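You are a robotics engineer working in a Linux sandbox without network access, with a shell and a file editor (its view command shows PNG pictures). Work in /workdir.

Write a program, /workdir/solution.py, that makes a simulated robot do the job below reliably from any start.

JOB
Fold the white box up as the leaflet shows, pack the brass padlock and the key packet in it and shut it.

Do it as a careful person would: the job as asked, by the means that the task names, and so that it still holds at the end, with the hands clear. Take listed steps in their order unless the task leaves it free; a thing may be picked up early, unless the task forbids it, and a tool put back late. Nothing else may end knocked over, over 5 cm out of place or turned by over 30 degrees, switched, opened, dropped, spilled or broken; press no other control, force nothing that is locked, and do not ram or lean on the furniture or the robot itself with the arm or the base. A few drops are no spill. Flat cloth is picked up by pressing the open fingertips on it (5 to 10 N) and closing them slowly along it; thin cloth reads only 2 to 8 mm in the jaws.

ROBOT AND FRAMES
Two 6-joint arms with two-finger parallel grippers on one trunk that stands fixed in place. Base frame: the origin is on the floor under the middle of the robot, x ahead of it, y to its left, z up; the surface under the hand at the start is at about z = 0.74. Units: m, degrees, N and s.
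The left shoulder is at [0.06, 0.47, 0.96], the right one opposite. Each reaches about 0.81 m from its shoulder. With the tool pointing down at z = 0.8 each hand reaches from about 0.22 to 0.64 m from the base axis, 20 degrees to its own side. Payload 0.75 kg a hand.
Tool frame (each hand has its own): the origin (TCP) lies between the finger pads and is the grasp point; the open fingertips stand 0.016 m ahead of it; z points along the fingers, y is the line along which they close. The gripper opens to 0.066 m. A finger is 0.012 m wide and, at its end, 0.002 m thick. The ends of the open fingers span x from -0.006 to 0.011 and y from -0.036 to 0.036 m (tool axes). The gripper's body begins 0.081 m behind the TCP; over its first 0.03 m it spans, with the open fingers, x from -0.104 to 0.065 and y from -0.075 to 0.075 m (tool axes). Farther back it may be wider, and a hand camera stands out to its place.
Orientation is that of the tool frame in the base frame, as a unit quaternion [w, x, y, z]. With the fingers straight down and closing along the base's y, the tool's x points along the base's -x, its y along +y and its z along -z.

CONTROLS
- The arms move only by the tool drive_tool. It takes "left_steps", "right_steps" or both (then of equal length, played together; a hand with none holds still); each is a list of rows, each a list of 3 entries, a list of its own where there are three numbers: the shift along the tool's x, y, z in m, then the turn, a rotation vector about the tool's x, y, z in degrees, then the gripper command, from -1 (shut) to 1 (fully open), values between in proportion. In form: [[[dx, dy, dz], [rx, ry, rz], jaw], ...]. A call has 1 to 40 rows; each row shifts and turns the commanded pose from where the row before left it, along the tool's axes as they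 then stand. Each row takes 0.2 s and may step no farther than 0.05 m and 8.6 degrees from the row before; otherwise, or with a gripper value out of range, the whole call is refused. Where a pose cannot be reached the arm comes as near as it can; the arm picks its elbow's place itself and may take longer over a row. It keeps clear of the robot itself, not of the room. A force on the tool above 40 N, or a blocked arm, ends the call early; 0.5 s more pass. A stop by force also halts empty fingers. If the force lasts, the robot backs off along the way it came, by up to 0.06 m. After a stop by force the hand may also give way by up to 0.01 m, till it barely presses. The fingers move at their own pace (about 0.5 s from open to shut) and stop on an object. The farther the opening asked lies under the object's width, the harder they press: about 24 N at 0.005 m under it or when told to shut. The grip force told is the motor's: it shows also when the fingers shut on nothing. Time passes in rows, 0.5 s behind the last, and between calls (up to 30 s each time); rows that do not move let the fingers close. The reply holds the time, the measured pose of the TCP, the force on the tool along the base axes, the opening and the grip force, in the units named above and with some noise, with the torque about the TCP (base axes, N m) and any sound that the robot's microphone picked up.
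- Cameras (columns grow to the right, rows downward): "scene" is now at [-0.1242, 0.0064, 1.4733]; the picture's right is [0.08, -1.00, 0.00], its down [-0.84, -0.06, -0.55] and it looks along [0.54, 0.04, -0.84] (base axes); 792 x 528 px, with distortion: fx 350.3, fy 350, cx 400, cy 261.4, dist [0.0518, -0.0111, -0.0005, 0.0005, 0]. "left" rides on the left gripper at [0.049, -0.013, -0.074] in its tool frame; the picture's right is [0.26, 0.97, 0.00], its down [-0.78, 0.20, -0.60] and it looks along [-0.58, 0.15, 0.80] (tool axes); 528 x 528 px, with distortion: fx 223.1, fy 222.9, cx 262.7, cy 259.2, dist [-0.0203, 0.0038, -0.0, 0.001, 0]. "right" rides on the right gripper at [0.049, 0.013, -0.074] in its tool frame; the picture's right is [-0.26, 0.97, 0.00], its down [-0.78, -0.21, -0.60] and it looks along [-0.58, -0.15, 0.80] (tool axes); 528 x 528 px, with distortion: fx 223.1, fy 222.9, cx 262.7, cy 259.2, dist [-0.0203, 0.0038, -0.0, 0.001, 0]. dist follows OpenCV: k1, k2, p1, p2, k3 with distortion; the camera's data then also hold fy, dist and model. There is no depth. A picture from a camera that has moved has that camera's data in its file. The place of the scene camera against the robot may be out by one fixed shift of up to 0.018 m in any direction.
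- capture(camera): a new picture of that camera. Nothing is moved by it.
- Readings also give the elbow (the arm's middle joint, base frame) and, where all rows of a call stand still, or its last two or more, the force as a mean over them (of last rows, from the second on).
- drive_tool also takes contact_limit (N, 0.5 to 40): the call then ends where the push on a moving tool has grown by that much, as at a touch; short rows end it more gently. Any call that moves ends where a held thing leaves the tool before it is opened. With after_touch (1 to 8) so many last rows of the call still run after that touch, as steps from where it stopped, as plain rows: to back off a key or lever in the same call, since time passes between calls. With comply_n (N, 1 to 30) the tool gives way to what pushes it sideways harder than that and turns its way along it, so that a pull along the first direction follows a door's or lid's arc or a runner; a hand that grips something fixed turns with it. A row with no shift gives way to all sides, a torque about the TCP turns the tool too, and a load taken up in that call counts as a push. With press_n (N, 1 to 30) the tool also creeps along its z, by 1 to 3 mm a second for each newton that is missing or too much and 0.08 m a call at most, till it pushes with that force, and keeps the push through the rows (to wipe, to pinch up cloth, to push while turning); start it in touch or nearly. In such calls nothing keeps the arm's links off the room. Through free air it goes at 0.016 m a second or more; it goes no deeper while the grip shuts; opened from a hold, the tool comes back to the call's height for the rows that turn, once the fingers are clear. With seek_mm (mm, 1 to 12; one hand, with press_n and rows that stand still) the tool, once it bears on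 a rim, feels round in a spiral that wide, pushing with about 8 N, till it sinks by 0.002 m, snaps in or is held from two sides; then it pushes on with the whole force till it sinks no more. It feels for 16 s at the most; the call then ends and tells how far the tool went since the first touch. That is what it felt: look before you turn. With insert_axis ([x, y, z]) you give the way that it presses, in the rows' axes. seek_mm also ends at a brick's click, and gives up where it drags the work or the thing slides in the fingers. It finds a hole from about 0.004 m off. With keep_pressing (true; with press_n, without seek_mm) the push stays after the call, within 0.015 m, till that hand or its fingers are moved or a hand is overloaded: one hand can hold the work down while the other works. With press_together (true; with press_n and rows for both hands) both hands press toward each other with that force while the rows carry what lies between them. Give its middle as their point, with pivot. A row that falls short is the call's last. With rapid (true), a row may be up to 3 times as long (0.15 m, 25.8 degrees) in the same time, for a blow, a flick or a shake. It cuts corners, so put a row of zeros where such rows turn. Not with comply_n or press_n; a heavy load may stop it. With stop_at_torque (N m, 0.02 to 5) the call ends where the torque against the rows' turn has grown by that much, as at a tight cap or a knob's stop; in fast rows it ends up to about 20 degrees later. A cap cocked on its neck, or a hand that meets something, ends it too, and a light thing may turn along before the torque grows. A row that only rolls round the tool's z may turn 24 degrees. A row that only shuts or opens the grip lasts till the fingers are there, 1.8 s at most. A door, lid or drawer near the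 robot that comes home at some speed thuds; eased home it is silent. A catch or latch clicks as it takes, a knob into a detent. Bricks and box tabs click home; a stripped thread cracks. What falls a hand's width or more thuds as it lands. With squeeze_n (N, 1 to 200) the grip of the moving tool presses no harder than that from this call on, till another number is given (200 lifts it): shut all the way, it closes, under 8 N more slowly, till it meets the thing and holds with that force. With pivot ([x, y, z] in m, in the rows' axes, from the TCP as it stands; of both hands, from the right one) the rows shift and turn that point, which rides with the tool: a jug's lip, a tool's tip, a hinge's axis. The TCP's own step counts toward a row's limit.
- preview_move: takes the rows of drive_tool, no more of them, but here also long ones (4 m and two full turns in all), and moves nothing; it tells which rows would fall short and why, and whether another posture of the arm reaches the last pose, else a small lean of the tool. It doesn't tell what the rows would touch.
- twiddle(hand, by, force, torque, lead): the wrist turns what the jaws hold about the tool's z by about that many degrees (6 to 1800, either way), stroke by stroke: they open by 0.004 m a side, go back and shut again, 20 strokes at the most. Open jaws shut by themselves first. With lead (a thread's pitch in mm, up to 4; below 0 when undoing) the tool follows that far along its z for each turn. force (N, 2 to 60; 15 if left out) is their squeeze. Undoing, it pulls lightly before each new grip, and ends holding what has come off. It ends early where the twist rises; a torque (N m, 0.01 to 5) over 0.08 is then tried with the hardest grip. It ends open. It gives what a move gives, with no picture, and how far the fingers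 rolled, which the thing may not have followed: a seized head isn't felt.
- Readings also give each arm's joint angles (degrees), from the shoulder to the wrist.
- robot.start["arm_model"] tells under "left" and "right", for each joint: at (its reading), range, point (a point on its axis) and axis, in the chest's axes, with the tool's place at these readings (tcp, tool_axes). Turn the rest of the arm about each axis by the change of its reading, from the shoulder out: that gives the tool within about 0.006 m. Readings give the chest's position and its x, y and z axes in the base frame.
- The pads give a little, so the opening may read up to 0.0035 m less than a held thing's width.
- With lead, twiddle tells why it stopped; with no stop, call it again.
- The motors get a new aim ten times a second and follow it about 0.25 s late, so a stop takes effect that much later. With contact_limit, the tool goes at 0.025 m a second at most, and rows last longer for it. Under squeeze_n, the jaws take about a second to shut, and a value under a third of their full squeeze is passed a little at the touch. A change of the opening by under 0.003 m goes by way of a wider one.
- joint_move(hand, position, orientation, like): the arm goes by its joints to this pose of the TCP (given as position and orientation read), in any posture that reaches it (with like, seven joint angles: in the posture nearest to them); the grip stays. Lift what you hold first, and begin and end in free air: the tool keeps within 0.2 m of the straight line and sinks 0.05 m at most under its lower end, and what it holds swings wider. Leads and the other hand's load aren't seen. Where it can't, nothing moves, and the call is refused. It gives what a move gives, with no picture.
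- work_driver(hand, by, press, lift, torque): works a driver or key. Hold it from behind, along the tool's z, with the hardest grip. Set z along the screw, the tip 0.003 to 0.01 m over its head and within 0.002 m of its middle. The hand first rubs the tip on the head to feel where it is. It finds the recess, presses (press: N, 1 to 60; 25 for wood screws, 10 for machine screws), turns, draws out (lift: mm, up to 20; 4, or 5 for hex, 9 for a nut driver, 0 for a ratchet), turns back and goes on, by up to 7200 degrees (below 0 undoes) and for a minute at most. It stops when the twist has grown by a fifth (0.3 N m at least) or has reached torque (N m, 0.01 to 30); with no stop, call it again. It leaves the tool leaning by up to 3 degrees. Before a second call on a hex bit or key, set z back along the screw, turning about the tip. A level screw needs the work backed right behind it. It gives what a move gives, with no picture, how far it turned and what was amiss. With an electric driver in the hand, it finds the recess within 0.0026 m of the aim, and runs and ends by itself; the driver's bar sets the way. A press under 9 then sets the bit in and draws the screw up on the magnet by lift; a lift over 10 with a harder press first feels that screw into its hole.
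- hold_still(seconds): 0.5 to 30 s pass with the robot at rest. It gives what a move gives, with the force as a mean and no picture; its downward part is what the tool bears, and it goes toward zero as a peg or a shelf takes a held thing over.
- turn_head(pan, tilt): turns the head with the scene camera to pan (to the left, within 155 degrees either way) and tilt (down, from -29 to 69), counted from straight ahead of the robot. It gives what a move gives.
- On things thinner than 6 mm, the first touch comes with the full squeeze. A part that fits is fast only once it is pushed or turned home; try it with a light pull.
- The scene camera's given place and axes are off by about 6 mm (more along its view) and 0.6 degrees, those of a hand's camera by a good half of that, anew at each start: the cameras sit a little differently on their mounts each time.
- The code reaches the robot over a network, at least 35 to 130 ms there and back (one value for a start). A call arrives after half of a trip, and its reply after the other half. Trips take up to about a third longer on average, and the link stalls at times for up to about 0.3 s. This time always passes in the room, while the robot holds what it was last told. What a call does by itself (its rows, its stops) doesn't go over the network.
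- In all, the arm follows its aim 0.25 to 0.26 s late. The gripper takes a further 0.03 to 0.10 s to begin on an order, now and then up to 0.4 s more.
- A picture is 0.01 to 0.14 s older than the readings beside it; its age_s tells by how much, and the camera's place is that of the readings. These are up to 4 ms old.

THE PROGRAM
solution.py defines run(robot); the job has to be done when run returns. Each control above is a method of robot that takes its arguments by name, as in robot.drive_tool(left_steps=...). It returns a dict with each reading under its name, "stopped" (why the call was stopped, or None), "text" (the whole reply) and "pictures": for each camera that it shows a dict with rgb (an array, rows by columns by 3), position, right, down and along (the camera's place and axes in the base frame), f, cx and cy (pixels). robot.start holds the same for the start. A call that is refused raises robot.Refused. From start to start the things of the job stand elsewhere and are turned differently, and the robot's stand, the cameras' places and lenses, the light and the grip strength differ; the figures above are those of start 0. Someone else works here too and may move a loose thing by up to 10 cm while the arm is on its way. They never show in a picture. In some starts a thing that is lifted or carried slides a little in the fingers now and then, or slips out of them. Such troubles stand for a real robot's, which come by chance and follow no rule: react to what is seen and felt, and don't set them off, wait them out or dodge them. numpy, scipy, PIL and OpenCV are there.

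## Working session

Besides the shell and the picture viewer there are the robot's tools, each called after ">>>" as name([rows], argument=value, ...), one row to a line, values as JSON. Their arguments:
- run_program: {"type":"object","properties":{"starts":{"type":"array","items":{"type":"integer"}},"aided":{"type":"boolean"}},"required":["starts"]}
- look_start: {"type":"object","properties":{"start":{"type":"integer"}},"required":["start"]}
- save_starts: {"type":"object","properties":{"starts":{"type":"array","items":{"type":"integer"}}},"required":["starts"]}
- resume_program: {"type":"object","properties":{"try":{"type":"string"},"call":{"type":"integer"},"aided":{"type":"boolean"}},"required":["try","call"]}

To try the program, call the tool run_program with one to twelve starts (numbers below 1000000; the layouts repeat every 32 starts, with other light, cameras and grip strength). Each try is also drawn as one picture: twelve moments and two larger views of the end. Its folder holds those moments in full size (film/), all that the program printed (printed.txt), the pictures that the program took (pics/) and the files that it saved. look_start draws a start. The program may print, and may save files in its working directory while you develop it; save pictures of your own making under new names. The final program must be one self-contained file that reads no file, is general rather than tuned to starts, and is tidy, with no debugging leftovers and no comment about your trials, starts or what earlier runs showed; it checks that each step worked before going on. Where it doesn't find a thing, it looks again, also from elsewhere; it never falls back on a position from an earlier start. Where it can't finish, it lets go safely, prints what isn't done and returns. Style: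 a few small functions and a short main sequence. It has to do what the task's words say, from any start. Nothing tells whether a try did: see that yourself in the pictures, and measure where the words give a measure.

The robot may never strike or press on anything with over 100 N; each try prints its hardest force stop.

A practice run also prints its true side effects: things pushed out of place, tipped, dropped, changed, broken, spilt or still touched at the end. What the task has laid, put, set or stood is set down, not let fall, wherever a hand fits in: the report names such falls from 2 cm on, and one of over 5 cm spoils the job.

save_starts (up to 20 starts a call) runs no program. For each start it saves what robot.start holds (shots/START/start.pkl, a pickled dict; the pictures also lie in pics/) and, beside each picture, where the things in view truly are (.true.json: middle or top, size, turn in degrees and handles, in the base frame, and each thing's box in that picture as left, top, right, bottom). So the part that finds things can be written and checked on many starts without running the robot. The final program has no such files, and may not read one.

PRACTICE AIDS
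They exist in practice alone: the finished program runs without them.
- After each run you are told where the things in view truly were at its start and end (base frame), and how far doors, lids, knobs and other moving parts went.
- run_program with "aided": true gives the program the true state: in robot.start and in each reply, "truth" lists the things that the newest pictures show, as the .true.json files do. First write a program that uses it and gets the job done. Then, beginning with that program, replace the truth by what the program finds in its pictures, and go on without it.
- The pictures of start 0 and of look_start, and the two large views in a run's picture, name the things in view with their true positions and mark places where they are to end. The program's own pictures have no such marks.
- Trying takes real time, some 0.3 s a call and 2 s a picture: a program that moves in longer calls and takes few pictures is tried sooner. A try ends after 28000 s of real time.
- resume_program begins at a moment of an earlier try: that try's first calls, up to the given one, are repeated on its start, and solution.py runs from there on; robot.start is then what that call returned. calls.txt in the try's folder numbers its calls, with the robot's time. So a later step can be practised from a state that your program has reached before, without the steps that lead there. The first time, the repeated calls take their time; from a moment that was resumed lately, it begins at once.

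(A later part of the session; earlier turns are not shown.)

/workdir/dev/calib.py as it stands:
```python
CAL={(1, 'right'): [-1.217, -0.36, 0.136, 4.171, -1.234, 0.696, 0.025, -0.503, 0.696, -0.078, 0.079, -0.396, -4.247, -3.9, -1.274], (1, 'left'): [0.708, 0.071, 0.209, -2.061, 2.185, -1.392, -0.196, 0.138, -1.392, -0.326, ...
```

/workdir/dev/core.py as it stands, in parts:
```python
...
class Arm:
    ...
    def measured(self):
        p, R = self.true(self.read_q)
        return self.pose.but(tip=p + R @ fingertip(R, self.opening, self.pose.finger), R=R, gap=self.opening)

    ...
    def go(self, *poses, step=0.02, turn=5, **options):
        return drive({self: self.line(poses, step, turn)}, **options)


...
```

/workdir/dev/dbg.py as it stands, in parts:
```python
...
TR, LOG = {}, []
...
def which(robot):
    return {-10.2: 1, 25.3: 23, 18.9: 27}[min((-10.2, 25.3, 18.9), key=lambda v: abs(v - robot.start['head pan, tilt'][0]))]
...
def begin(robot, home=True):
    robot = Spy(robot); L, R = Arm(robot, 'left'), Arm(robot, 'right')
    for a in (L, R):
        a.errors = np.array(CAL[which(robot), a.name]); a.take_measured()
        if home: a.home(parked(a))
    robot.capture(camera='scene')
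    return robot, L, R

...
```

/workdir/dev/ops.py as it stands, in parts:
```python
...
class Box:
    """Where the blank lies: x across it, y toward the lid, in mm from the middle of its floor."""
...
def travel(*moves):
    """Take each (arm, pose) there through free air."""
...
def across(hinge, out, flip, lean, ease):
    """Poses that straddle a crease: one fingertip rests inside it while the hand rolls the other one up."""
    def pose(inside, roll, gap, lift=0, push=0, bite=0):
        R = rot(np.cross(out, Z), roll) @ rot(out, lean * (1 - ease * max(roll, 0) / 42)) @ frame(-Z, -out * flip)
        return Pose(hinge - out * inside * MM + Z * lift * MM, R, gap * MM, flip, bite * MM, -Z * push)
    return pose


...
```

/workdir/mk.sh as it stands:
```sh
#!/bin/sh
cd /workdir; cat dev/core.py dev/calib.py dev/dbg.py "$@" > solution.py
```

>>> run_program(starts=[1,27], aided=true)

```text
start 1: the program ran to its end; ended at 33 s after 13 calls; force stops 0; side effects: none; picture: runs/032_start1/film.png
truly, at the start (base frame, m): white box middle [0.422, -0.065, 0.741], turned 173.0 degrees; brass padlock middle [0.492, 0.198, 0.748], turned 16.0 degrees; white box inside top [0.422, -0.066, 0.743], turned 173.0 degrees; key packet middle [0.41, 0.216, 0.748], turned 3.0 degrees; white box right side middle [0.31, -0.051, 0.741], turned to -0.0 degrees (shut 90.0, open 0.0); white box inner wall middle [0.441, 0.092, 0.741], turned to -0.0 degrees (shut 90.0, open 0.0); white box right back ear middle [0.298, -0.148, 0.741], turned to 0.0 degrees (shut 90.0, open 0.0); white box right front ear middle [0.322, 0.046, 0.741], turned to -0.0 degrees (shut 90.0, open 0.0); white box back wall middle [0.41, -0.162, 0.741], turned to -0.0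 degrees (shut 90.0, open 0.0); white box wall top middle [0.438, 0.063, 0.741], turned to -0.0 degrees (shut 90.0, open 0.0); white box front wall middle [0.434, 0.033, 0.741], turned to -0.0 degrees (shut 90.0, open 0.0); white box right lid wing middle [0.298, -0.245, 0.741], turned to 0.0 degrees (shut 90.0, open 0.0); white box left side middle [0.535, -0.078, 0.741], turned to -0.0 degrees (shut 90.0, open 0.0); white box lid middle [0.399, -0.254, 0.741], turned to 0.0 degrees (shut 90.0, open 0.0); white box left back ear middle [0.523, -0.175, 0.741], turned to 0.0 degrees (shut 90.0, open 0.0); white box left front ear middle [0.546, 0.019, 0.741], turned to -0.0 degrees (shut 90.0, open 0.0)
truly, at the end (base frame, m): white box middle [0.422, -0.066, 0.742], turned 174.0 degrees; brass padlock middle [0.492, 0.198, 0.748], turned 16.0 degrees; white box inside top [0.422, -0.068, 0.743], turned 174.0 degrees; key packet middle [0.41, 0.216, 0.748], turned 3.0 degrees; white box right side middle [0.31, -0.054, 0.742], turned to 1.6 degrees (shut 90.0, open 0.0); white box right back ear middle [0.299, -0.151, 0.742], turned to 0.1 degrees (shut 90.0, open 0.0); white box back wall middle [0.412, -0.164, 0.742], turned to 0.0 degrees (shut 90.0, open 0.0); white box right front ear middle [0.321, 0.043, 0.742], turned to 0.4 degrees (shut 90.0, open 0.0); white box right lid wing middle [0.3, -0.248, 0.742], turned to 0.0 degrees (shut 90.0, open 0.0); white box front wall middle [0.433, 0.032, 0.742], turned to 0.3 degrees (shut 90.0, open 0.0); white box lid middle [0.402, -0.256, 0.742], turned to -0.0 degrees (shut 90.0, open 0.0); white box wall top middle [0.436, 0.061, 0.742], turned to -0.1 degrees (shut 90.0, open 0.0); white box left side middle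 [0.535, -0.078, 0.742], turned to 0.2 degrees (shut 90.0, open 0.0); white box left back ear middle [0.524, -0.175, 0.742], turned to 0.1 degrees (shut 90.0, open 0.0); white box inner wall middle [0.44, 0.091, 0.742], turned to -0.1 degrees (shut 90.0, open 0.0); lever key middle [0.366, 0.577, 0.781], turned -90.0 degrees
truly, parts that move: white box right side turns from 90 (shut) to 0 (open) degrees: -0 at the start, -0 to 1.6 on the way, 1.6 at the end; white box inner wall turns from 90 (shut) to 0 (open) degrees: -0 at the start, -0.1 to -0 on the way, -0.1 at the end; white box right back ear turns from 90 (shut) to 0 (open) degrees: 0 at the start, 0 to 0.1 on the way, 0.1 at the end; white box right front ear turns from 90 (shut) to 0 (open) degrees: -0 at the start, -0 to 0.4 on the way, 0.4 at the end; white box back wall turns from 90 (shut) to 0 (open) degrees: -0 at the start, -0 to 0.1 on the way, 0 at the end; white box wall top turns from 90 (shut) to 0 (open) degrees: -0 at the start, -0.1 to -0 on the way, -0.1 at the end; white box front wall turns from 90 (shut) to 0 (open) degrees: -0 at the start, -0 to 0.4 on the way, 0.3 at the end; white box right lid wing turns from 90 (shut) to 0 (open) degrees: 0 at the start, 0 to 0 on the way, 0 at the end
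side 1 right strain 0.38 [ 0.04  0.34 -0.94] -1
  hover t6 box 422 -65 741 173.0 t0 R=-0 r e[-2  1  1] r[0 0 1] F[ 1 -1  4] g65.9/0
  down -0.1 t8 box 422 -65 741 173.0 t0 R=0 r e[-3 -1 -1] r[0 0 1] F[2 2 5] g65.9/0
  pinch t10 box 420 -66 741 173.0 t0 R=1 r e[-4 -2 -1] r[0 1 1] F[-5 -6 18] g56.6/9
  roll t13 box 420 -66 741 173.0 t0 R=1 r e[-4 -1  1] r[0 0 0] F[-8 -6 17] g45.9/0
  back t16 box 420 -66 741 173.0 t0 R=0 r e[-1  1 -1] r[0 0 0] F[-3 -3 14] g65.9/0
  roll2 t21 box 417 -66 741 173.0 t0 R=1 r e[-5  0  1] r[-1  0  0] F[-8 -6 17] g40.5/0
  shut2 t22 box 415 -66 741 174.0 t0 R=1 r e[-7  0  1] r[-1  1  0] F[-11  -9  21] g6.8/0
  back t25 box 425 -65 741 174.0 t0 R=0 r e[-2 -2 -1] r[0 0 0] F[-4 -6 19] g65.2/0
  shut3 t30 box 421 -65 741 174.0 t0 R=1 r e[-6 -2  1] r[-1  1  0] F[-5 -5 22] g7.0/0
  done t33 box 422 -66 742 174.0 t0 R=2 r e[-2 -2  0] r[0 0 0] F[-1  0 -8] g65.8/0

start 27: the program ran to its end; ended at 33 s after 14 calls; force stops 1, the hardest at 40 N; side effects: none; picture: runs/032_start27/film.png
truly, at the start (base frame, m): white box middle [0.407, -0.038, 0.741], turned -168.0 degrees; brass padlock middle [0.44, 0.208, 0.748], turned -31.0 degrees; white box inside top [0.407, -0.039, 0.743], turned -168.0 degrees; key packet middle [0.602, 0.157, 0.748], turned -13.0 degrees; white box inner wall middle [0.374, 0.117, 0.741], turned to -0.0 degrees (shut 90.0, open 0.0); white box wall top middle [0.38, 0.088, 0.741], turned to -0.0 degrees (shut 90.0, open 0.0); white box front wall middle [0.386, 0.059, 0.741], turned to -0.0 degrees (shut 90.0, open 0.0); white box left front ear middle [0.497, 0.081, 0.741], turned to -0.0 degrees (shut 90.0, open 0.0); white box right front ear middle [0.276, 0.034, 0.741], turned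 to -0.0 degrees (shut 90.0, open 0.0); white box right side middle [0.296, -0.061, 0.741], turned to -0.0 degrees (shut 90.0, open 0.0); white box right back ear middle [0.316, -0.157, 0.741], turned to 0.0 degrees (shut 90.0, open 0.0); white box back wall middle [0.427, -0.134, 0.741], turned to -0.0 degrees (shut 90.0, open 0.0); white box left side middle [0.517, -0.014, 0.741], turned to -0.0 degrees (shut 90.0, open 0.0); white box right lid wing middle [0.347, -0.249, 0.741], turned to 0.0 degrees (shut 90.0, open 0.0); lever key middle [0.366, 0.527, 0.781], turned -90.0 degrees; white box lid middle [0.447, -0.225, 0.741], turned to 0.0 degrees (shut 90.0, open 0.0)
truly, at the end (base frame, m): white box middle [0.458, -0.023, 0.741], turned -170.0 degrees; brass padlock middle [0.44, 0.208, 0.748], turned -31.0 degrees; white box inside top [0.458, -0.025, 0.743], turned -170.0 degrees; key packet middle [0.602, 0.157, 0.748], turned -13.0 degrees; white box right back ear middle [0.366, -0.138, 0.754], turned to 0.1 degrees (shut 90.0, open 0.0); white box right side middle [0.35, -0.042, 0.754], turned to 29.0 degrees (shut 90.0, open 0.0); white box back wall middle [0.474, -0.12, 0.741], turned to 0.0 degrees (shut 90.0, open 0.0); white box right lid wing middle [0.39, -0.232, 0.742], turned to 0.0 degrees (shut 90.0, open 0.0); white box right front ear middle [0.333, 0.055, 0.754], turned to 0.1 degrees (shut 90.0, open 0.0); lever key middle [0.366, 0.527, 0.781], turned -90.0 degrees; white box lid middle [0.49, -0.212, 0.741], turned to -0.0 degrees (shut 90.0, open 0.0); white box front wall middle [0.441, 0.074, 0.742], turned to 0.0 degrees (shut 90.0, open 0.0); cover screw middle [0.363, 0.557, 0.765], turned 90.0 degrees; white box wall top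 middle [0.436, 0.103, 0.742], turned to -0.0 degrees (shut 90.0, open 0.0); white box left back ear middle [0.586, -0.101, 0.742], turned to 0.1 degrees (shut 90.0, open 0.0); white box inner wall middle [0.432, 0.132, 0.742], turned to -0.0 degrees (shut 90.0, open 0.0)
truly, parts that move: white box inner wall turns from 90 (shut) to 0 (open) degrees: -0 at the start, -0 to -0 on the way, -0 at the end; white box wall top turns from 90 (shut) to 0 (open) degrees: -0 at the start, -0 to -0 on the way, -0 at the end; white box front wall turns from 90 (shut) to 0 (open) degrees: -0 at the start, -0 to 0.7 on the way, 0 at the end; white box left front ear turns from 90 (shut) to 0 (open) degrees: -0 at the start, -0 to -0 on the way, -0 at the end; white box right front ear turns from 90 (shut) to 0 (open) degrees: -0 at the start, -0 to 0.1 on the way, 0.1 at the end; white box right side turns from 90 (shut) to 0 (open) degrees: -0 at the start, -0 to 61.9 on the way, 29 at the end; white box right back ear turns from 90 (shut) to 0 (open) degrees: 0 at the start, 0 to 0.1 on the way, 0.1 at the end; white box back wall turns from 90 (shut) to 0 (open) degrees: -0 at the start, -0 to 0.3 on the way, 0 at the end
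side 1 right strain 0.62 [-0.1   0.49 -0.87] -1
  hover t6 box 407 -38 741 -168.0 t0 R=-0 r e[-2 -1  0] r[0 0 0] F[-3 -2  5] g66.1/0
  down -0.2 t9 box 406 -38 741 -168.0 t0 R=0 r e[-1 -1  0] r[ 0 -1  1] F[-5 -3 10] g66.1/0
  pinch t10 box 405 -38 741 -168.0 t0 R=0 r e[-2 -1 -1] r[0 0 1] F[-7 -7 18] g59.0/6
  roll t14 box 404 -39 741 -168.0 t0 R=8 r e[-2 -2  1] r[-1  0  0] F[-4 -3 16] g47.6/0
  back t17 box 407 -37 741 -168.0 t0 R=8 r e[-1  0 -1] r[0 0 0] F[-3 -5 17] g65.5/0
  roll2 t22 box 408 -36 741 -168.0 t0 R=54 r e[0 1 0] r[0 0 1] F[-15 -12  28] g59.5/6
  ! 23.0 stopped in row 4 (right hand): the force on the tool passed its limit at 40 N (the readings are from after the stop); the commanded pose is now the measured one
  shut2 t23 box 416 -30 741 -169.0 t0 R=52 r e[0 0 0] r[0 0 0] F[10  6  0] g55.5/0
  back t26 box 427 -29 741 -168.0 t0 R=24 r e[ 2 -5  0] r[-1  0 -1] F[-7 -4  5] g66.0/0
  shut3 t30 box 457 -19 741 -172.0 t0 R=62 r e[11  8  2] r[ 0 -1  1] F[-16 -10  25] g44.9/13
  done t33 box 458 -23 741 -170.0 t0 R=29 r e[ 4 -2 10] r[ 0 -1 -1] F[ 1  2 -7] g65.9/0
```

```bash
cd /workdir; cat > dev/f2.py <<'EOF'
def see(robot): return Box(TR['white box']['centre'], TR['white box']['yaw'])
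def run(robot):
    robot, L, R = begin(robot)
    arm = R; s = which(robot)
    trials = {1: [(l, f, t, 8, 18) for l, f in ((0, -1), (-20, -1), (-20, 1)) for t in (-2.0, -2.5, -3.0, -3.5)],
              23: [(l, f, -2.6, q, 18) for l, f in ((0, 1), (-25, 1), (-25, -1)) for q in (4, 6, 10, 14)],
              27: [(l, f, t, 6, n) for l, f in ((0, -1), (-25, -1), (-25, 1)) for t, n in ((-2.3, 10), (-2.8, 10), (-2.3, 22), (-2.8, 22))]}[s]
    last = None
    for lean, flip, tilt, sq, N in trials:
        box = see(robot)
        pose = across(box(86.5, 45, 3), box.x, flip, lean, 0)
        roll = tilt; a = 8
        if last != (lean, flip): travel((arm, pose(a, roll, 66, lift=12)))
        last = lean, flip
        arm.go(pose(a, roll, 66, lift=8), pose(a, roll, 66, lift=-1), pose(a, roll, 66, push=N), step=0.006, squeeze_n=200)
        T = lambda: np.degrees(np.arcsin(-arm.measured().R[2, 1] * flip))
        A = lambda: 86.5 - (arm.measured().tip - see(robot).centre) @ box.x * 1000
        line = 'lean %d flip %d tilt %.1f sq %d N %d | T%.1f a%.1f Fz%d' % (lean, flip, tilt, sq, N, T(), A(), arm.force[2])
        arm.go(*[pose(a, roll, 53 + a, push=N, bite=8)] * 5, squeeze_n=sq)
        line += ' | T%.1f a%.1f g%.1f/%.0f R%.1f' % (T(), A(), arm.opening * 1000, arm.grip, TR['R']['now'])
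        arm.go(pose(a, 12, 53 + a, push=N, bite=8), turn=2.5)
        print(line, '| a%.1f g%.1f/%.0f R%.1f' % (A(), arm.opening * 1000, arm.grip, TR['R']['now']))
        # lay the flap down again with the outer finger
        arm.go(pose(a, 5, 66, lift=3), pose(a, 5, 66, lift=22), pose(a + 25, 0, 66, lift=22), pose(a + 25, -2, 66, push=8), pose(a + 25, -2, 66, push=8), pose(a + 25, 0, 66, lift=14), squeeze_n=200)
EOF
./mk.sh dev/ops.py dev/f2.py; python3 dev/mock.py 27
```

```text
ok rows 412
left [-16. -13. 122.   2.  68.  -2.] [-16. -13. 122.   2.  68.  -2.]
right [ 13. -11.  86.  -1.  26. -97.] [ 56.  43. 120.  51.  72. 100.]
```

>>> run_program(starts=[1,23,27], aided=true)

```text
start 1: the program ran to its end; ended at 120 s after 54 calls; force stops 0; side effects: none; picture: runs/033_start1/film.png
truly, at the start (base frame, m): white box middle [0.422, -0.065, 0.741], turned 173.0 degrees; brass padlock middle [0.492, 0.198, 0.748], turned 16.0 degrees; white box inside top [0.422, -0.066, 0.743], turned 173.0 degrees; key packet middle [0.41, 0.216, 0.748], turned 3.0 degrees; white box right side middle [0.31, -0.051, 0.741], turned to -0.0 degrees (shut 90.0, open 0.0); white box inner wall middle [0.441, 0.092, 0.741], turned to -0.0 degrees (shut 90.0, open 0.0); white box right back ear middle [0.298, -0.148, 0.741], turned to 0.0 degrees (shut 90.0, open 0.0); white box right front ear middle [0.322, 0.046, 0.741], turned to -0.0 degrees (shut 90.0, open 0.0); white box back wall middle [0.41, -0.162, 0.741], turned to -0.0 degrees (shut 90.0, open 0.0); white box wall top middle [0.438, 0.063, 0.741], turned to -0.0 degrees (shut 90.0, open 0.0); white box front wall middle [0.434, 0.033, 0.741], turned to -0.0 degrees (shut 90.0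, open 0.0); white box right lid wing middle [0.298, -0.245, 0.741], turned to 0.0 degrees (shut 90.0, open 0.0); white box left side middle [0.535, -0.078, 0.741], turned to -0.0 degrees (shut 90.0, open 0.0); white box lid middle [0.399, -0.254, 0.741], turned to 0.0 degrees (shut 90.0, open 0.0); white box left back ear middle [0.523, -0.175, 0.741], turned to 0.0 degrees (shut 90.0, open 0.0); white box left front ear middle [0.546, 0.019, 0.741], turned to -0.0 degrees (shut 90.0, open 0.0)
truly, at the end (base frame, m): white box middle [0.403, -0.062, 0.741], turned 177.0 degrees; brass padlock middle [0.492, 0.198, 0.748], turned 16.0 degrees; white box inside top [0.402, -0.063, 0.743], turned 177.0 degrees; key packet middle [0.41, 0.216, 0.748], turned 3.0 degrees; white box right back ear middle [0.285, -0.153, 0.745], turned to 1.2 degrees (shut 90.0, open 0.0); white box right side middle [0.29, -0.056, 0.744], turned to 6.2 degrees (shut 90.0, open 0.0); white box back wall middle [0.398, -0.16, 0.741], turned to -0.0 degrees (shut 90.0, open 0.0); white box right lid wing middle [0.291, -0.251, 0.742], turned to 0.5 degrees (shut 90.0, open 0.0); white box right front ear middle [0.295, 0.041, 0.744], turned to 0.0 degrees (shut 90.0, open 0.0); white box lid middle [0.393, -0.253, 0.741], turned to 0.0 degrees (shut 90.0, open 0.0); white box front wall middle [0.407, 0.036, 0.742], turned to 0.1 degrees (shut 90.0, open 0.0); white box wall top middle [0.409, 0.066, 0.742], turned to -0.1 degrees (shut 90.0, open 0.0); white box left back ear middle [0.511, -0.165, 0.742], turned to 0.1 degrees (shut 90.0, open 0.0); white box left side middle [0.516, -0.067, 0.742], turned to 0.2 degrees (shut 90.0, open 0.0); white box inner wall middle [0.41, 0.096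, 0.742], turned to -0.0 degrees (shut 90.0, open 0.0); white box lid flap middle [0.389, -0.341, 0.742], turned to -0.0 degrees (shut 90.0, open 0.0)
truly, parts that move: white box right side turns from 90 (shut) to 0 (open) degrees: -0 at the start, -0 to 22.6 on the way, 6.2 at the end; white box inner wall turns from 90 (shut) to 0 (open) degrees: -0 at the start, -0 to -0 on the way, -0 at the end; white box right back ear turns from 90 (shut) to 0 (open) degrees: 0 at the start, 0 to 1.3 on the way, 1.2 at the end; white box right front ear turns from 90 (shut) to 0 (open) degrees: -0 at the start, -0 to 0.1 on the way, 0 at the end; white box back wall turns from 90 (shut) to 0 (open) degrees: -0 at the start, -0 to 0.2 on the way, -0 at the end; white box wall top turns from 90 (shut) to 0 (open) degrees: -0 at the start, -0.1 to -0 on the way, -0.1 at the end; white box front wall turns from 90 (shut) to 0 (open) degrees: -0 at the start, -0 to 0.2 on the way, 0.1 at the end; white box right lid wing turns from 90 (shut) to 0 (open) degrees: 0 at the start, 0 to 0.5 on the way, 0.5 at the end
lean 0 flip -1 tilt -2.0 sq 8 N 18 | T-2.1 a7.0 Fz11 | T-1.8 a6.8 g59.2/8 R0.3 | a6.9 g54.8/0 R0.1
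lean 0 flip -1 tilt -2.5 sq 8 N 18 | T-2.4 a9.8 Fz13 | T-2.4 a9.9 g62.0/8 R0.2 | a9.7 g61.1/6 R17.4
lean 0 flip -1 tilt -3.0 sq 8 N 18 | T-2.7 a7.3 Fz11 | T-2.6 a6.9 g59.6/8 R1.4 | a6.8 g58.5/8 R18.5
lean 0 flip -1 tilt -3.5 sq 8 N 18 | T-3.2 a7.6 Fz11 | T-2.8 a2.6 g55.2/4 R2.9 | a2.5 g54.3/2 R16.0
lean -20 flip -1 tilt -2.0 sq 8 N 18 | T-1.9 a8.3 Fz7 | T-1.5 a8.6 g61.6/8 R3.5 | a8.8 g60.7/8 R19.8
lean -20 flip -1 tilt -2.5 sq 8 N 18 | T-2.3 a7.5 Fz9 | T-2.0 a8.3 g60.0/8 R4.3 | a8.3 g59.2/9 R20.7
lean -20 flip -1 tilt -3.0 sq 8 N 18 | T-2.4 a7.1 Fz8 | T-2.2 a7.1 g59.7/7 R4.8 | a7.2 g58.7/8 R21.5
lean -20 flip -1 tilt -3.5 sq 8 N 18 | T-2.6 a7.4 Fz7 | T-2.7 a3.7 g55.8/6 R5.4 | a3.4 g55.0/4 R21.5
lean -20 flip 1 tilt -2.0 sq 8 N 18 | T-2.0 a6.4 Fz8 | T-1.8 a6.8 g58.4/8 R5.8 | a6.4 g57.3/7 R21.6
lean -20 flip 1 tilt -2.5 sq 8 N 18 | T-2.3 a5.7 Fz8 | T-2.3 a6.3 g57.2/8 R5.9 | a5.1 g56.4/7 R21.8
lean -20 flip 1 tilt -3.0 sq 8 N 18 | T-2.4 a7.4 Fz10 | T-2.2 a7.0 g58.4/6 R6.2 | a7.0 g57.5/7 R22.5
lean -20 flip 1 tilt -3.5 sq 8 N 18 | T-2.6 a7.9 Fz9 | T-2.6 a3.5 g55.8/5 R6.2 | a3.7 g55.0/3 R21.6

start 23: the program ran to its end; ended at 122 s after 54 calls; force stops 0; side effects: none; picture: runs/033_start23/film.png
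truly, at the start (base frame, m): white box middle [0.424, -0.049, 0.741], turned -173.0 degrees; brass padlock middle [0.382, 0.335, 0.748], turned -17.0 degrees; white box inside top [0.424, -0.051, 0.743], turned -173.0 degrees; key packet middle [0.422, 0.204, 0.748], turned -35.0 degrees; white box right side middle [0.312, -0.062, 0.741], turned to -0.0 degrees (shut 90.0, open 0.0); white box right front ear middle [0.3, 0.034, 0.741], turned to -0.0 degrees (shut 90.0, open 0.0); white box right back ear middle [0.323, -0.159, 0.741], turned to 0.0 degrees (shut 90.0, open 0.0); white box front wall middle [0.413, 0.048, 0.741], turned to -0.0 degrees (shut 90.0, open 0.0); white box back wall middle [0.436, -0.147, 0.741], turned to -0.0 degrees (shut 90.0, open 0.0); white box wall top middle [0.409, 0.078, 0.741], turned to -0.0 degrees (shut 90.0, open 0.0); white box inner wall middle [0.406, 0.107, 0.741], turned to -0.0 degrees (shut 90.0, open 0.0); white box left side middle [0.536, -0.036, 0.741], turned to -0.0 degrees (shut 90.0, open 0.0); white box right lid wing middle [0.345, -0.254, 0.741], turned to 0.0 degrees (shut 90.0, open 0.0); white box left front ear middle [0.525, 0.061, 0.741], turned to -0.0 degrees (shut 90.0, open 0.0); white box lid middle [0.446, -0.239, 0.741], turned to -0.0 degrees (shut 90.0, open 0.0); white box left back ear middle [0.548, -0.133, 0.741], turned to 0.0 degrees (shut 90.0, open 0.0)
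truly, at the end (base frame, m): white box middle [0.397, -0.05, 0.741], turned -170.0 degrees; brass padlock middle [0.382, 0.335, 0.748], turned -17.0 degrees; white box inside top [0.397, -0.052, 0.743], turned -170.0 degrees; key packet middle [0.422, 0.204, 0.748], turned -35.0 degrees; white box right side middle [0.285, -0.07, 0.744], turned to 5.6 degrees (shut 90.0, open 0.0); white box right back ear middle [0.302, -0.166, 0.745], turned to 1.3 degrees (shut 90.0, open 0.0); white box back wall middle [0.413, -0.147, 0.741], turned to 0.0 degrees (shut 90.0, open 0.0); white box right front ear middle [0.269, 0.026, 0.744], turned to 0.0 degrees (shut 90.0, open 0.0); white box right lid wing middle [0.329, -0.259, 0.742], turned to 0.4 degrees (shut 90.0, open 0.0); white box front wall middle [0.38, 0.046, 0.742], turned to 0.1 degrees (shut 90.0, open 0.0); white box lid middle [0.429, -0.239, 0.742], turned to -0.0 degrees (shut 90.0, open 0.0); white box wall top middle [0.375, 0.076, 0.742], turned to -0.1 degrees (shut 90.0, open 0.0); white box left side middle [0.508, -0.031, 0.742], turned to 0.2 degrees (shut 90.0, open 0.0); white box left back ear middle [0.525, -0.127, 0.742], turned to 0.1 degrees (shut 90.0, open 0.0); white box inner wall middle [0.37, 0.105, 0.742], turned to -0.0 degrees (shut 90.0, open 0.0); white box left lid wing middle [0.53, -0.225, 0.742], turned to 0.1 degrees (shut 90.0, open 0.0)
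truly, parts that move: white box right side turns from 90 (shut) to 0 (open) degrees: -0 at the start, -0 to 21.6 on the way, 5.6 at the end; white box right front ear turns from 90 (shut) to 0 (open) degrees: -0 at the start, -0 to -0 on the way, 0 at the end; white box right back ear turns from 90 (shut) to 0 (open) degrees: 0 at the start, 0 to 1.3 on the way, 1.3 at the end; white box front wall turns from 90 (shut) to 0 (open) degrees: -0 at the start, -0 to 0.3 on the way, 0.1 at the end; white box back wall turns from 90 (shut) to 0 (open) degrees: -0 at the start, -0 to 0.2 on the way, 0 at the end; white box wall top turns from 90 (shut) to 0 (open) degrees: -0 at the start, -0.1 to -0 on the way, -0.1 at the end; white box inner wall turns from 90 (shut) to 0 (open) degrees: -0 at the start, -0 to -0 on the way, -0 at the end; white box left side turns from 90 (shut) to 0 (open) degrees: -0 at the start, -0 to 0.2 on the way, 0.2 at the end
lean 0 flip 1 tilt -2.6 sq 4 N 18 | T-2.6 a8.2 Fz11 | T-2.2 a7.7 g60.5/4 R0.4 | a8.0 g52.7/0 R0.3
lean 0 flip 1 tilt -2.6 sq 6 N 18 | T-2.7 a7.4 Fz10 | T-2.2 a7.7 g60.1/6 R0.4 | a7.8 g59.2/5 R16.6
lean 0 flip 1 tilt -2.6 sq 10 N 18 | T-2.6 a6.9 Fz11 | T-2.1 a6.2 g58.9/9 R1.2 | a6.2 g58.2/10 R17.5
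lean 0 flip 1 tilt -2.6 sq 14 N 18 | T-2.7 a7.6 Fz12 | T-2.4 a6.8 g59.1/13 R1.7 | a7.0 g58.4/12 R18.1
lean -25 flip 1 tilt -2.6 sq 4 N 18 | T-2.5 a6.6 Fz12 | T-2.2 a6.1 g58.1/3 R2.4 | a6.4 g57.6/3 R17.9
lean -25 flip 1 tilt -2.6 sq 6 N 18 | T-2.5 a9.0 Fz9 | T-2.1 a9.1 g60.3/7 R2.9 | a9.6 g59.6/4 R18.0
lean -25 flip 1 tilt -2.6 sq 10 N 18 | T-2.5 a7.8 Fz8 | T-2.0 a9.0 g60.3/9 R3.5 | a8.7 g59.2/9 R19.9
lean -25 flip 1 tilt -2.6 sq 14 N 18 | T-2.5 a7.7 Fz8 | T-2.2 a7.0 g58.9/13 R4.1 | a5.8 g57.1/9 R20.0
lean -25 flip -1 tilt -2.6 sq 4 N 18 | T-2.6 a8.0 Fz6 | T-2.5 a7.8 g59.1/3 R4.2 | a8.1 g59.1/4 R19.8
lean -25 flip -1 tilt -2.6 sq 6 N 18 | T-2.6 a8.9 Fz7 | T-2.3 a8.1 g60.4/6 R4.9 | a8.0 g59.5/6 R21.2
lean -25 flip -1 tilt -2.6 sq 10 N 18 | T-2.5 a6.4 Fz7 | T-2.3 a7.2 g58.6/11 R5.4 | a6.9 g57.7/9 R21.2
lean -25 flip -1 tilt -2.6 sq 14 N 18 | T-2.6 a8.4 Fz7 | T-2.5 a7.0 g58.5/11 R5.7 | a6.7 g57.4/9 R21.6

start 27: the program ran to its end; ended at 119 s after 54 calls; force stops 0; side effects: none; picture: runs/033_start27/film.png
truly, at the start (base frame, m): white box middle [0.407, -0.038, 0.741], turned -168.0 degrees; brass padlock middle [0.44, 0.208, 0.748], turned -31.0 degrees; white box inside top [0.407, -0.039, 0.743], turned -168.0 degrees; key packet middle [0.602, 0.157, 0.748], turned -13.0 degrees; white box inner wall middle [0.374, 0.117, 0.741], turned to -0.0 degrees (shut 90.0, open 0.0); white box wall top middle [0.38, 0.088, 0.741], turned to -0.0 degrees (shut 90.0, open 0.0); white box front wall middle [0.386, 0.059, 0.741], turned to -0.0 degrees (shut 90.0, open 0.0); white box left front ear middle [0.497, 0.081, 0.741], turned to -0.0 degrees (shut 90.0, open 0.0); white box right front ear middle [0.276, 0.034, 0.741], turned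 to -0.0 degrees (shut 90.0, open 0.0); white box right side middle [0.296, -0.061, 0.741], turned to -0.0 degrees (shut 90.0, open 0.0); white box right back ear middle [0.316, -0.157, 0.741], turned to 0.0 degrees (shut 90.0, open 0.0); white box back wall middle [0.427, -0.134, 0.741], turned to -0.0 degrees (shut 90.0, open 0.0); white box left side middle [0.517, -0.014, 0.741], turned to -0.0 degrees (shut 90.0, open 0.0); white box right lid wing middle [0.347, -0.249, 0.741], turned to 0.0 degrees (shut 90.0, open 0.0); lever key middle [0.366, 0.527, 0.781], turned -90.0 degrees; white box lid middle [0.447, -0.225, 0.741], turned to 0.0 degrees (shut 90.0, open 0.0)
truly, at the end (base frame, m): white box middle [0.405, -0.033, 0.741], turned -168.0 degrees; brass padlock middle [0.44, 0.208, 0.748], turned -31.0 degrees; white box inside top [0.406, -0.034, 0.743], turned -168.0 degrees; key packet middle [0.602, 0.157, 0.748], turned -13.0 degrees; white box right back ear middle [0.316, -0.152, 0.745], turned to 1.3 degrees (shut 90.0, open 0.0); white box right side middle [0.295, -0.056, 0.744], turned to 6.0 degrees (shut 90.0, open 0.0); white box back wall middle [0.426, -0.129, 0.741], turned to 0.0 degrees (shut 90.0, open 0.0); white box right lid wing middle [0.347, -0.244, 0.742], turned to 0.5 degrees (shut 90.0, open 0.0); white box right front ear middle [0.275, 0.039, 0.744], turned to 0.0 degrees (shut 90.0, open 0.0); white box lid middle [0.446, -0.22, 0.741], turned to -0.0 degrees (shut 90.0, open 0.0); white box front wall middle [0.385, 0.064, 0.742], turned to 0.2 degrees (shut 90.0, open 0.0); white box wall top middle [0.379, 0.093, 0.742], turned to -0.1 degrees (shut 90.0, open 0.0); white box left back ear middle [0.536, -0.104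, 0.742], turned to 0.1 degrees (shut 90.0, open 0.0); white box left side middle [0.516, -0.009, 0.742], turned to 0.1 degrees (shut 90.0, open 0.0); lever key middle [0.366, 0.527, 0.781], turned -90.0 degrees; white box inner wall middle [0.372, 0.122, 0.742], turned to -0.0 degrees (shut 90.0, open 0.0)
truly, parts that move: white box inner wall turns from 90 (shut) to 0 (open) degrees: -0 at the start, -0 to -0 on the way, -0 at the end; white box wall top turns from 90 (shut) to 0 (open) degrees: -0 at the start, -0.1 to -0 on the way, -0.1 at the end; white box front wall turns from 90 (shut) to 0 (open) degrees: -0 at the start, -0 to 0.3 on the way, 0.2 at the end; white box left front ear turns from 90 (shut) to 0 (open) degrees: -0 at the start, -0 to -0 on the way, -0 at the end; white box right front ear turns from 90 (shut) to 0 (open) degrees: -0 at the start, -0 to 0.1 on the way, 0 at the end; white box right side turns from 90 (shut) to 0 (open) degrees: -0 at the start, -0 to 21.8 on the way, 6 at the end; white box right back ear turns from 90 (shut) to 0 (open) degrees: 0 at the start, 0 to 1.3 on the way, 1.3 at the end; white box back wall turns from 90 (shut) to 0 (open) degrees: -0 at the start, -0 to 0.2 on the way, 0 at the end
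lean 0 flip -1 tilt -2.3 sq 6 N 10 | T-2.1 a6.0 Fz6 | T-2.0 a5.7 g58.1/7 R0.2 | a5.7 g57.8/4 R16.1
lean 0 flip -1 tilt -2.8 sq 6 N 10 | T-2.5 a7.0 Fz5 | T-2.1 a7.2 g60.1/7 R0.5 | a7.0 g59.6/5 R17.2
lean 0 flip -1 tilt -2.3 sq 6 N 22 | T-2.4 a8.7 Fz14 | T-2.1 a8.6 g61.4/7 R1.4 | a8.3 g60.6/4 R18.0
lean 0 flip -1 tilt -2.8 sq 6 N 22 | T-2.6 a7.8 Fz15 | T-2.3 a7.9 g59.9/7 R2.3 | a7.8 g59.2/4 R18.9
lean -25 flip -1 tilt -2.3 sq 6 N 10 | T-2.2 a7.7 Fz2 | T-1.7 a6.2 g58.9/4 R3.3 | a6.3 g58.3/5 R18.6
lean -25 flip -1 tilt -2.8 sq 6 N 10 | T-2.6 a6.7 Fz2 | T-2.2 a7.3 g59.7/8 R3.2 | a7.4 g58.9/5 R20.2
lean -25 flip -1 tilt -2.3 sq 6 N 22 | T-2.4 a8.6 Fz13 | T-2.2 a9.0 g61.5/8 R3.7 | a9.1 g60.7/5 R20.2
lean -25 flip -1 tilt -2.8 sq 6 N 22 | T-2.4 a8.1 Fz14 | T-2.2 a8.2 g60.6/7 R4.3 | a7.9 g59.6/4 R20.3
lean -25 flip 1 tilt -2.3 sq 6 N 10 | T-2.4 a5.9 Fz3 | T-1.9 a5.9 g58.6/5 R4.8 | a6.0 g57.9/6 R21.0
lean -25 flip 1 tilt -2.8 sq 6 N 10 | T-2.7 a9.2 Fz3 | T-2.1 a7.5 g59.6/7 R5.1 | a7.8 g59.2/4 R21.1
lean -25 flip 1 tilt -2.3 sq 6 N 22 | T-2.4 a10.6 Fz10 | T-2.0 a10.5 g62.6/7 R5.4 | a10.5 g61.4/6 R21.6
lean -25 flip 1 tilt -2.8 sq 6 N 22 | T-2.3 a8.8 Fz13 | T-2.0 a8.7 g60.6/7 R5.7 | a8.7 g59.9/4 R21.8
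```

```bash
cd /workdir && ls -la && wc -l dev/*.py && cat mk.sh
```

```text
total 60
drwxr-xr-x  8 agent agent  4096 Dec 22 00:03 .
drwxr-xr-x 22 root  root   4096 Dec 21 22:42 ..
drwxr-xr-x  2 agent agent  4096 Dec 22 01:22 dev
-rwxr-xr-x  1 agent agent    82 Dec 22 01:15 mk.sh
drwxr-xr-x  2 agent agent  4096 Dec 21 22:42 pics
drwxr-xr-x 41 agent agent  4096 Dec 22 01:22 runs
drwxr-xr-x 34 agent agent  4096 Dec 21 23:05 shots
-rw-r--r--  1 agent agent 20378 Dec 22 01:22 solution.py
drwxr-xr-x  3 agent agent  4096 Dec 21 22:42 start0
drwxr-xr-x  2 agent agent  4096 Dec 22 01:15 tmp
    1 dev/calib.py
    8 dev/cam.py
  255 dev/core.py
   41 dev/dbg.py
   24 dev/e1.py
   13 dev/e10.py
   29 dev/e11.py
   25 dev/e12.py
   30 dev/e13.py
   23 dev/e2.py
   25 dev/e3.py
   18 dev/e4.py
   23 dev/e5.py
   25 dev/e6.py
   28 dev/e7.py
   27 dev/e8.py
   33 dev/e9.py
   16 dev/f1.py
   24 dev/f2.py
   27 dev/kin.py
   51 dev/lib0.py
   53 dev/lib1.py
  107 dev/lib2.py
   33 dev/mock.py
   17 dev/mont.py
  100 dev/ops.py
   12 dev/tips.py
   48 dev/vis0.py
 1116 total
#!/bin/sh
cd /workdir; cat dev/core.py dev/calib.py dev/dbg.py "$@" > solution.py
```

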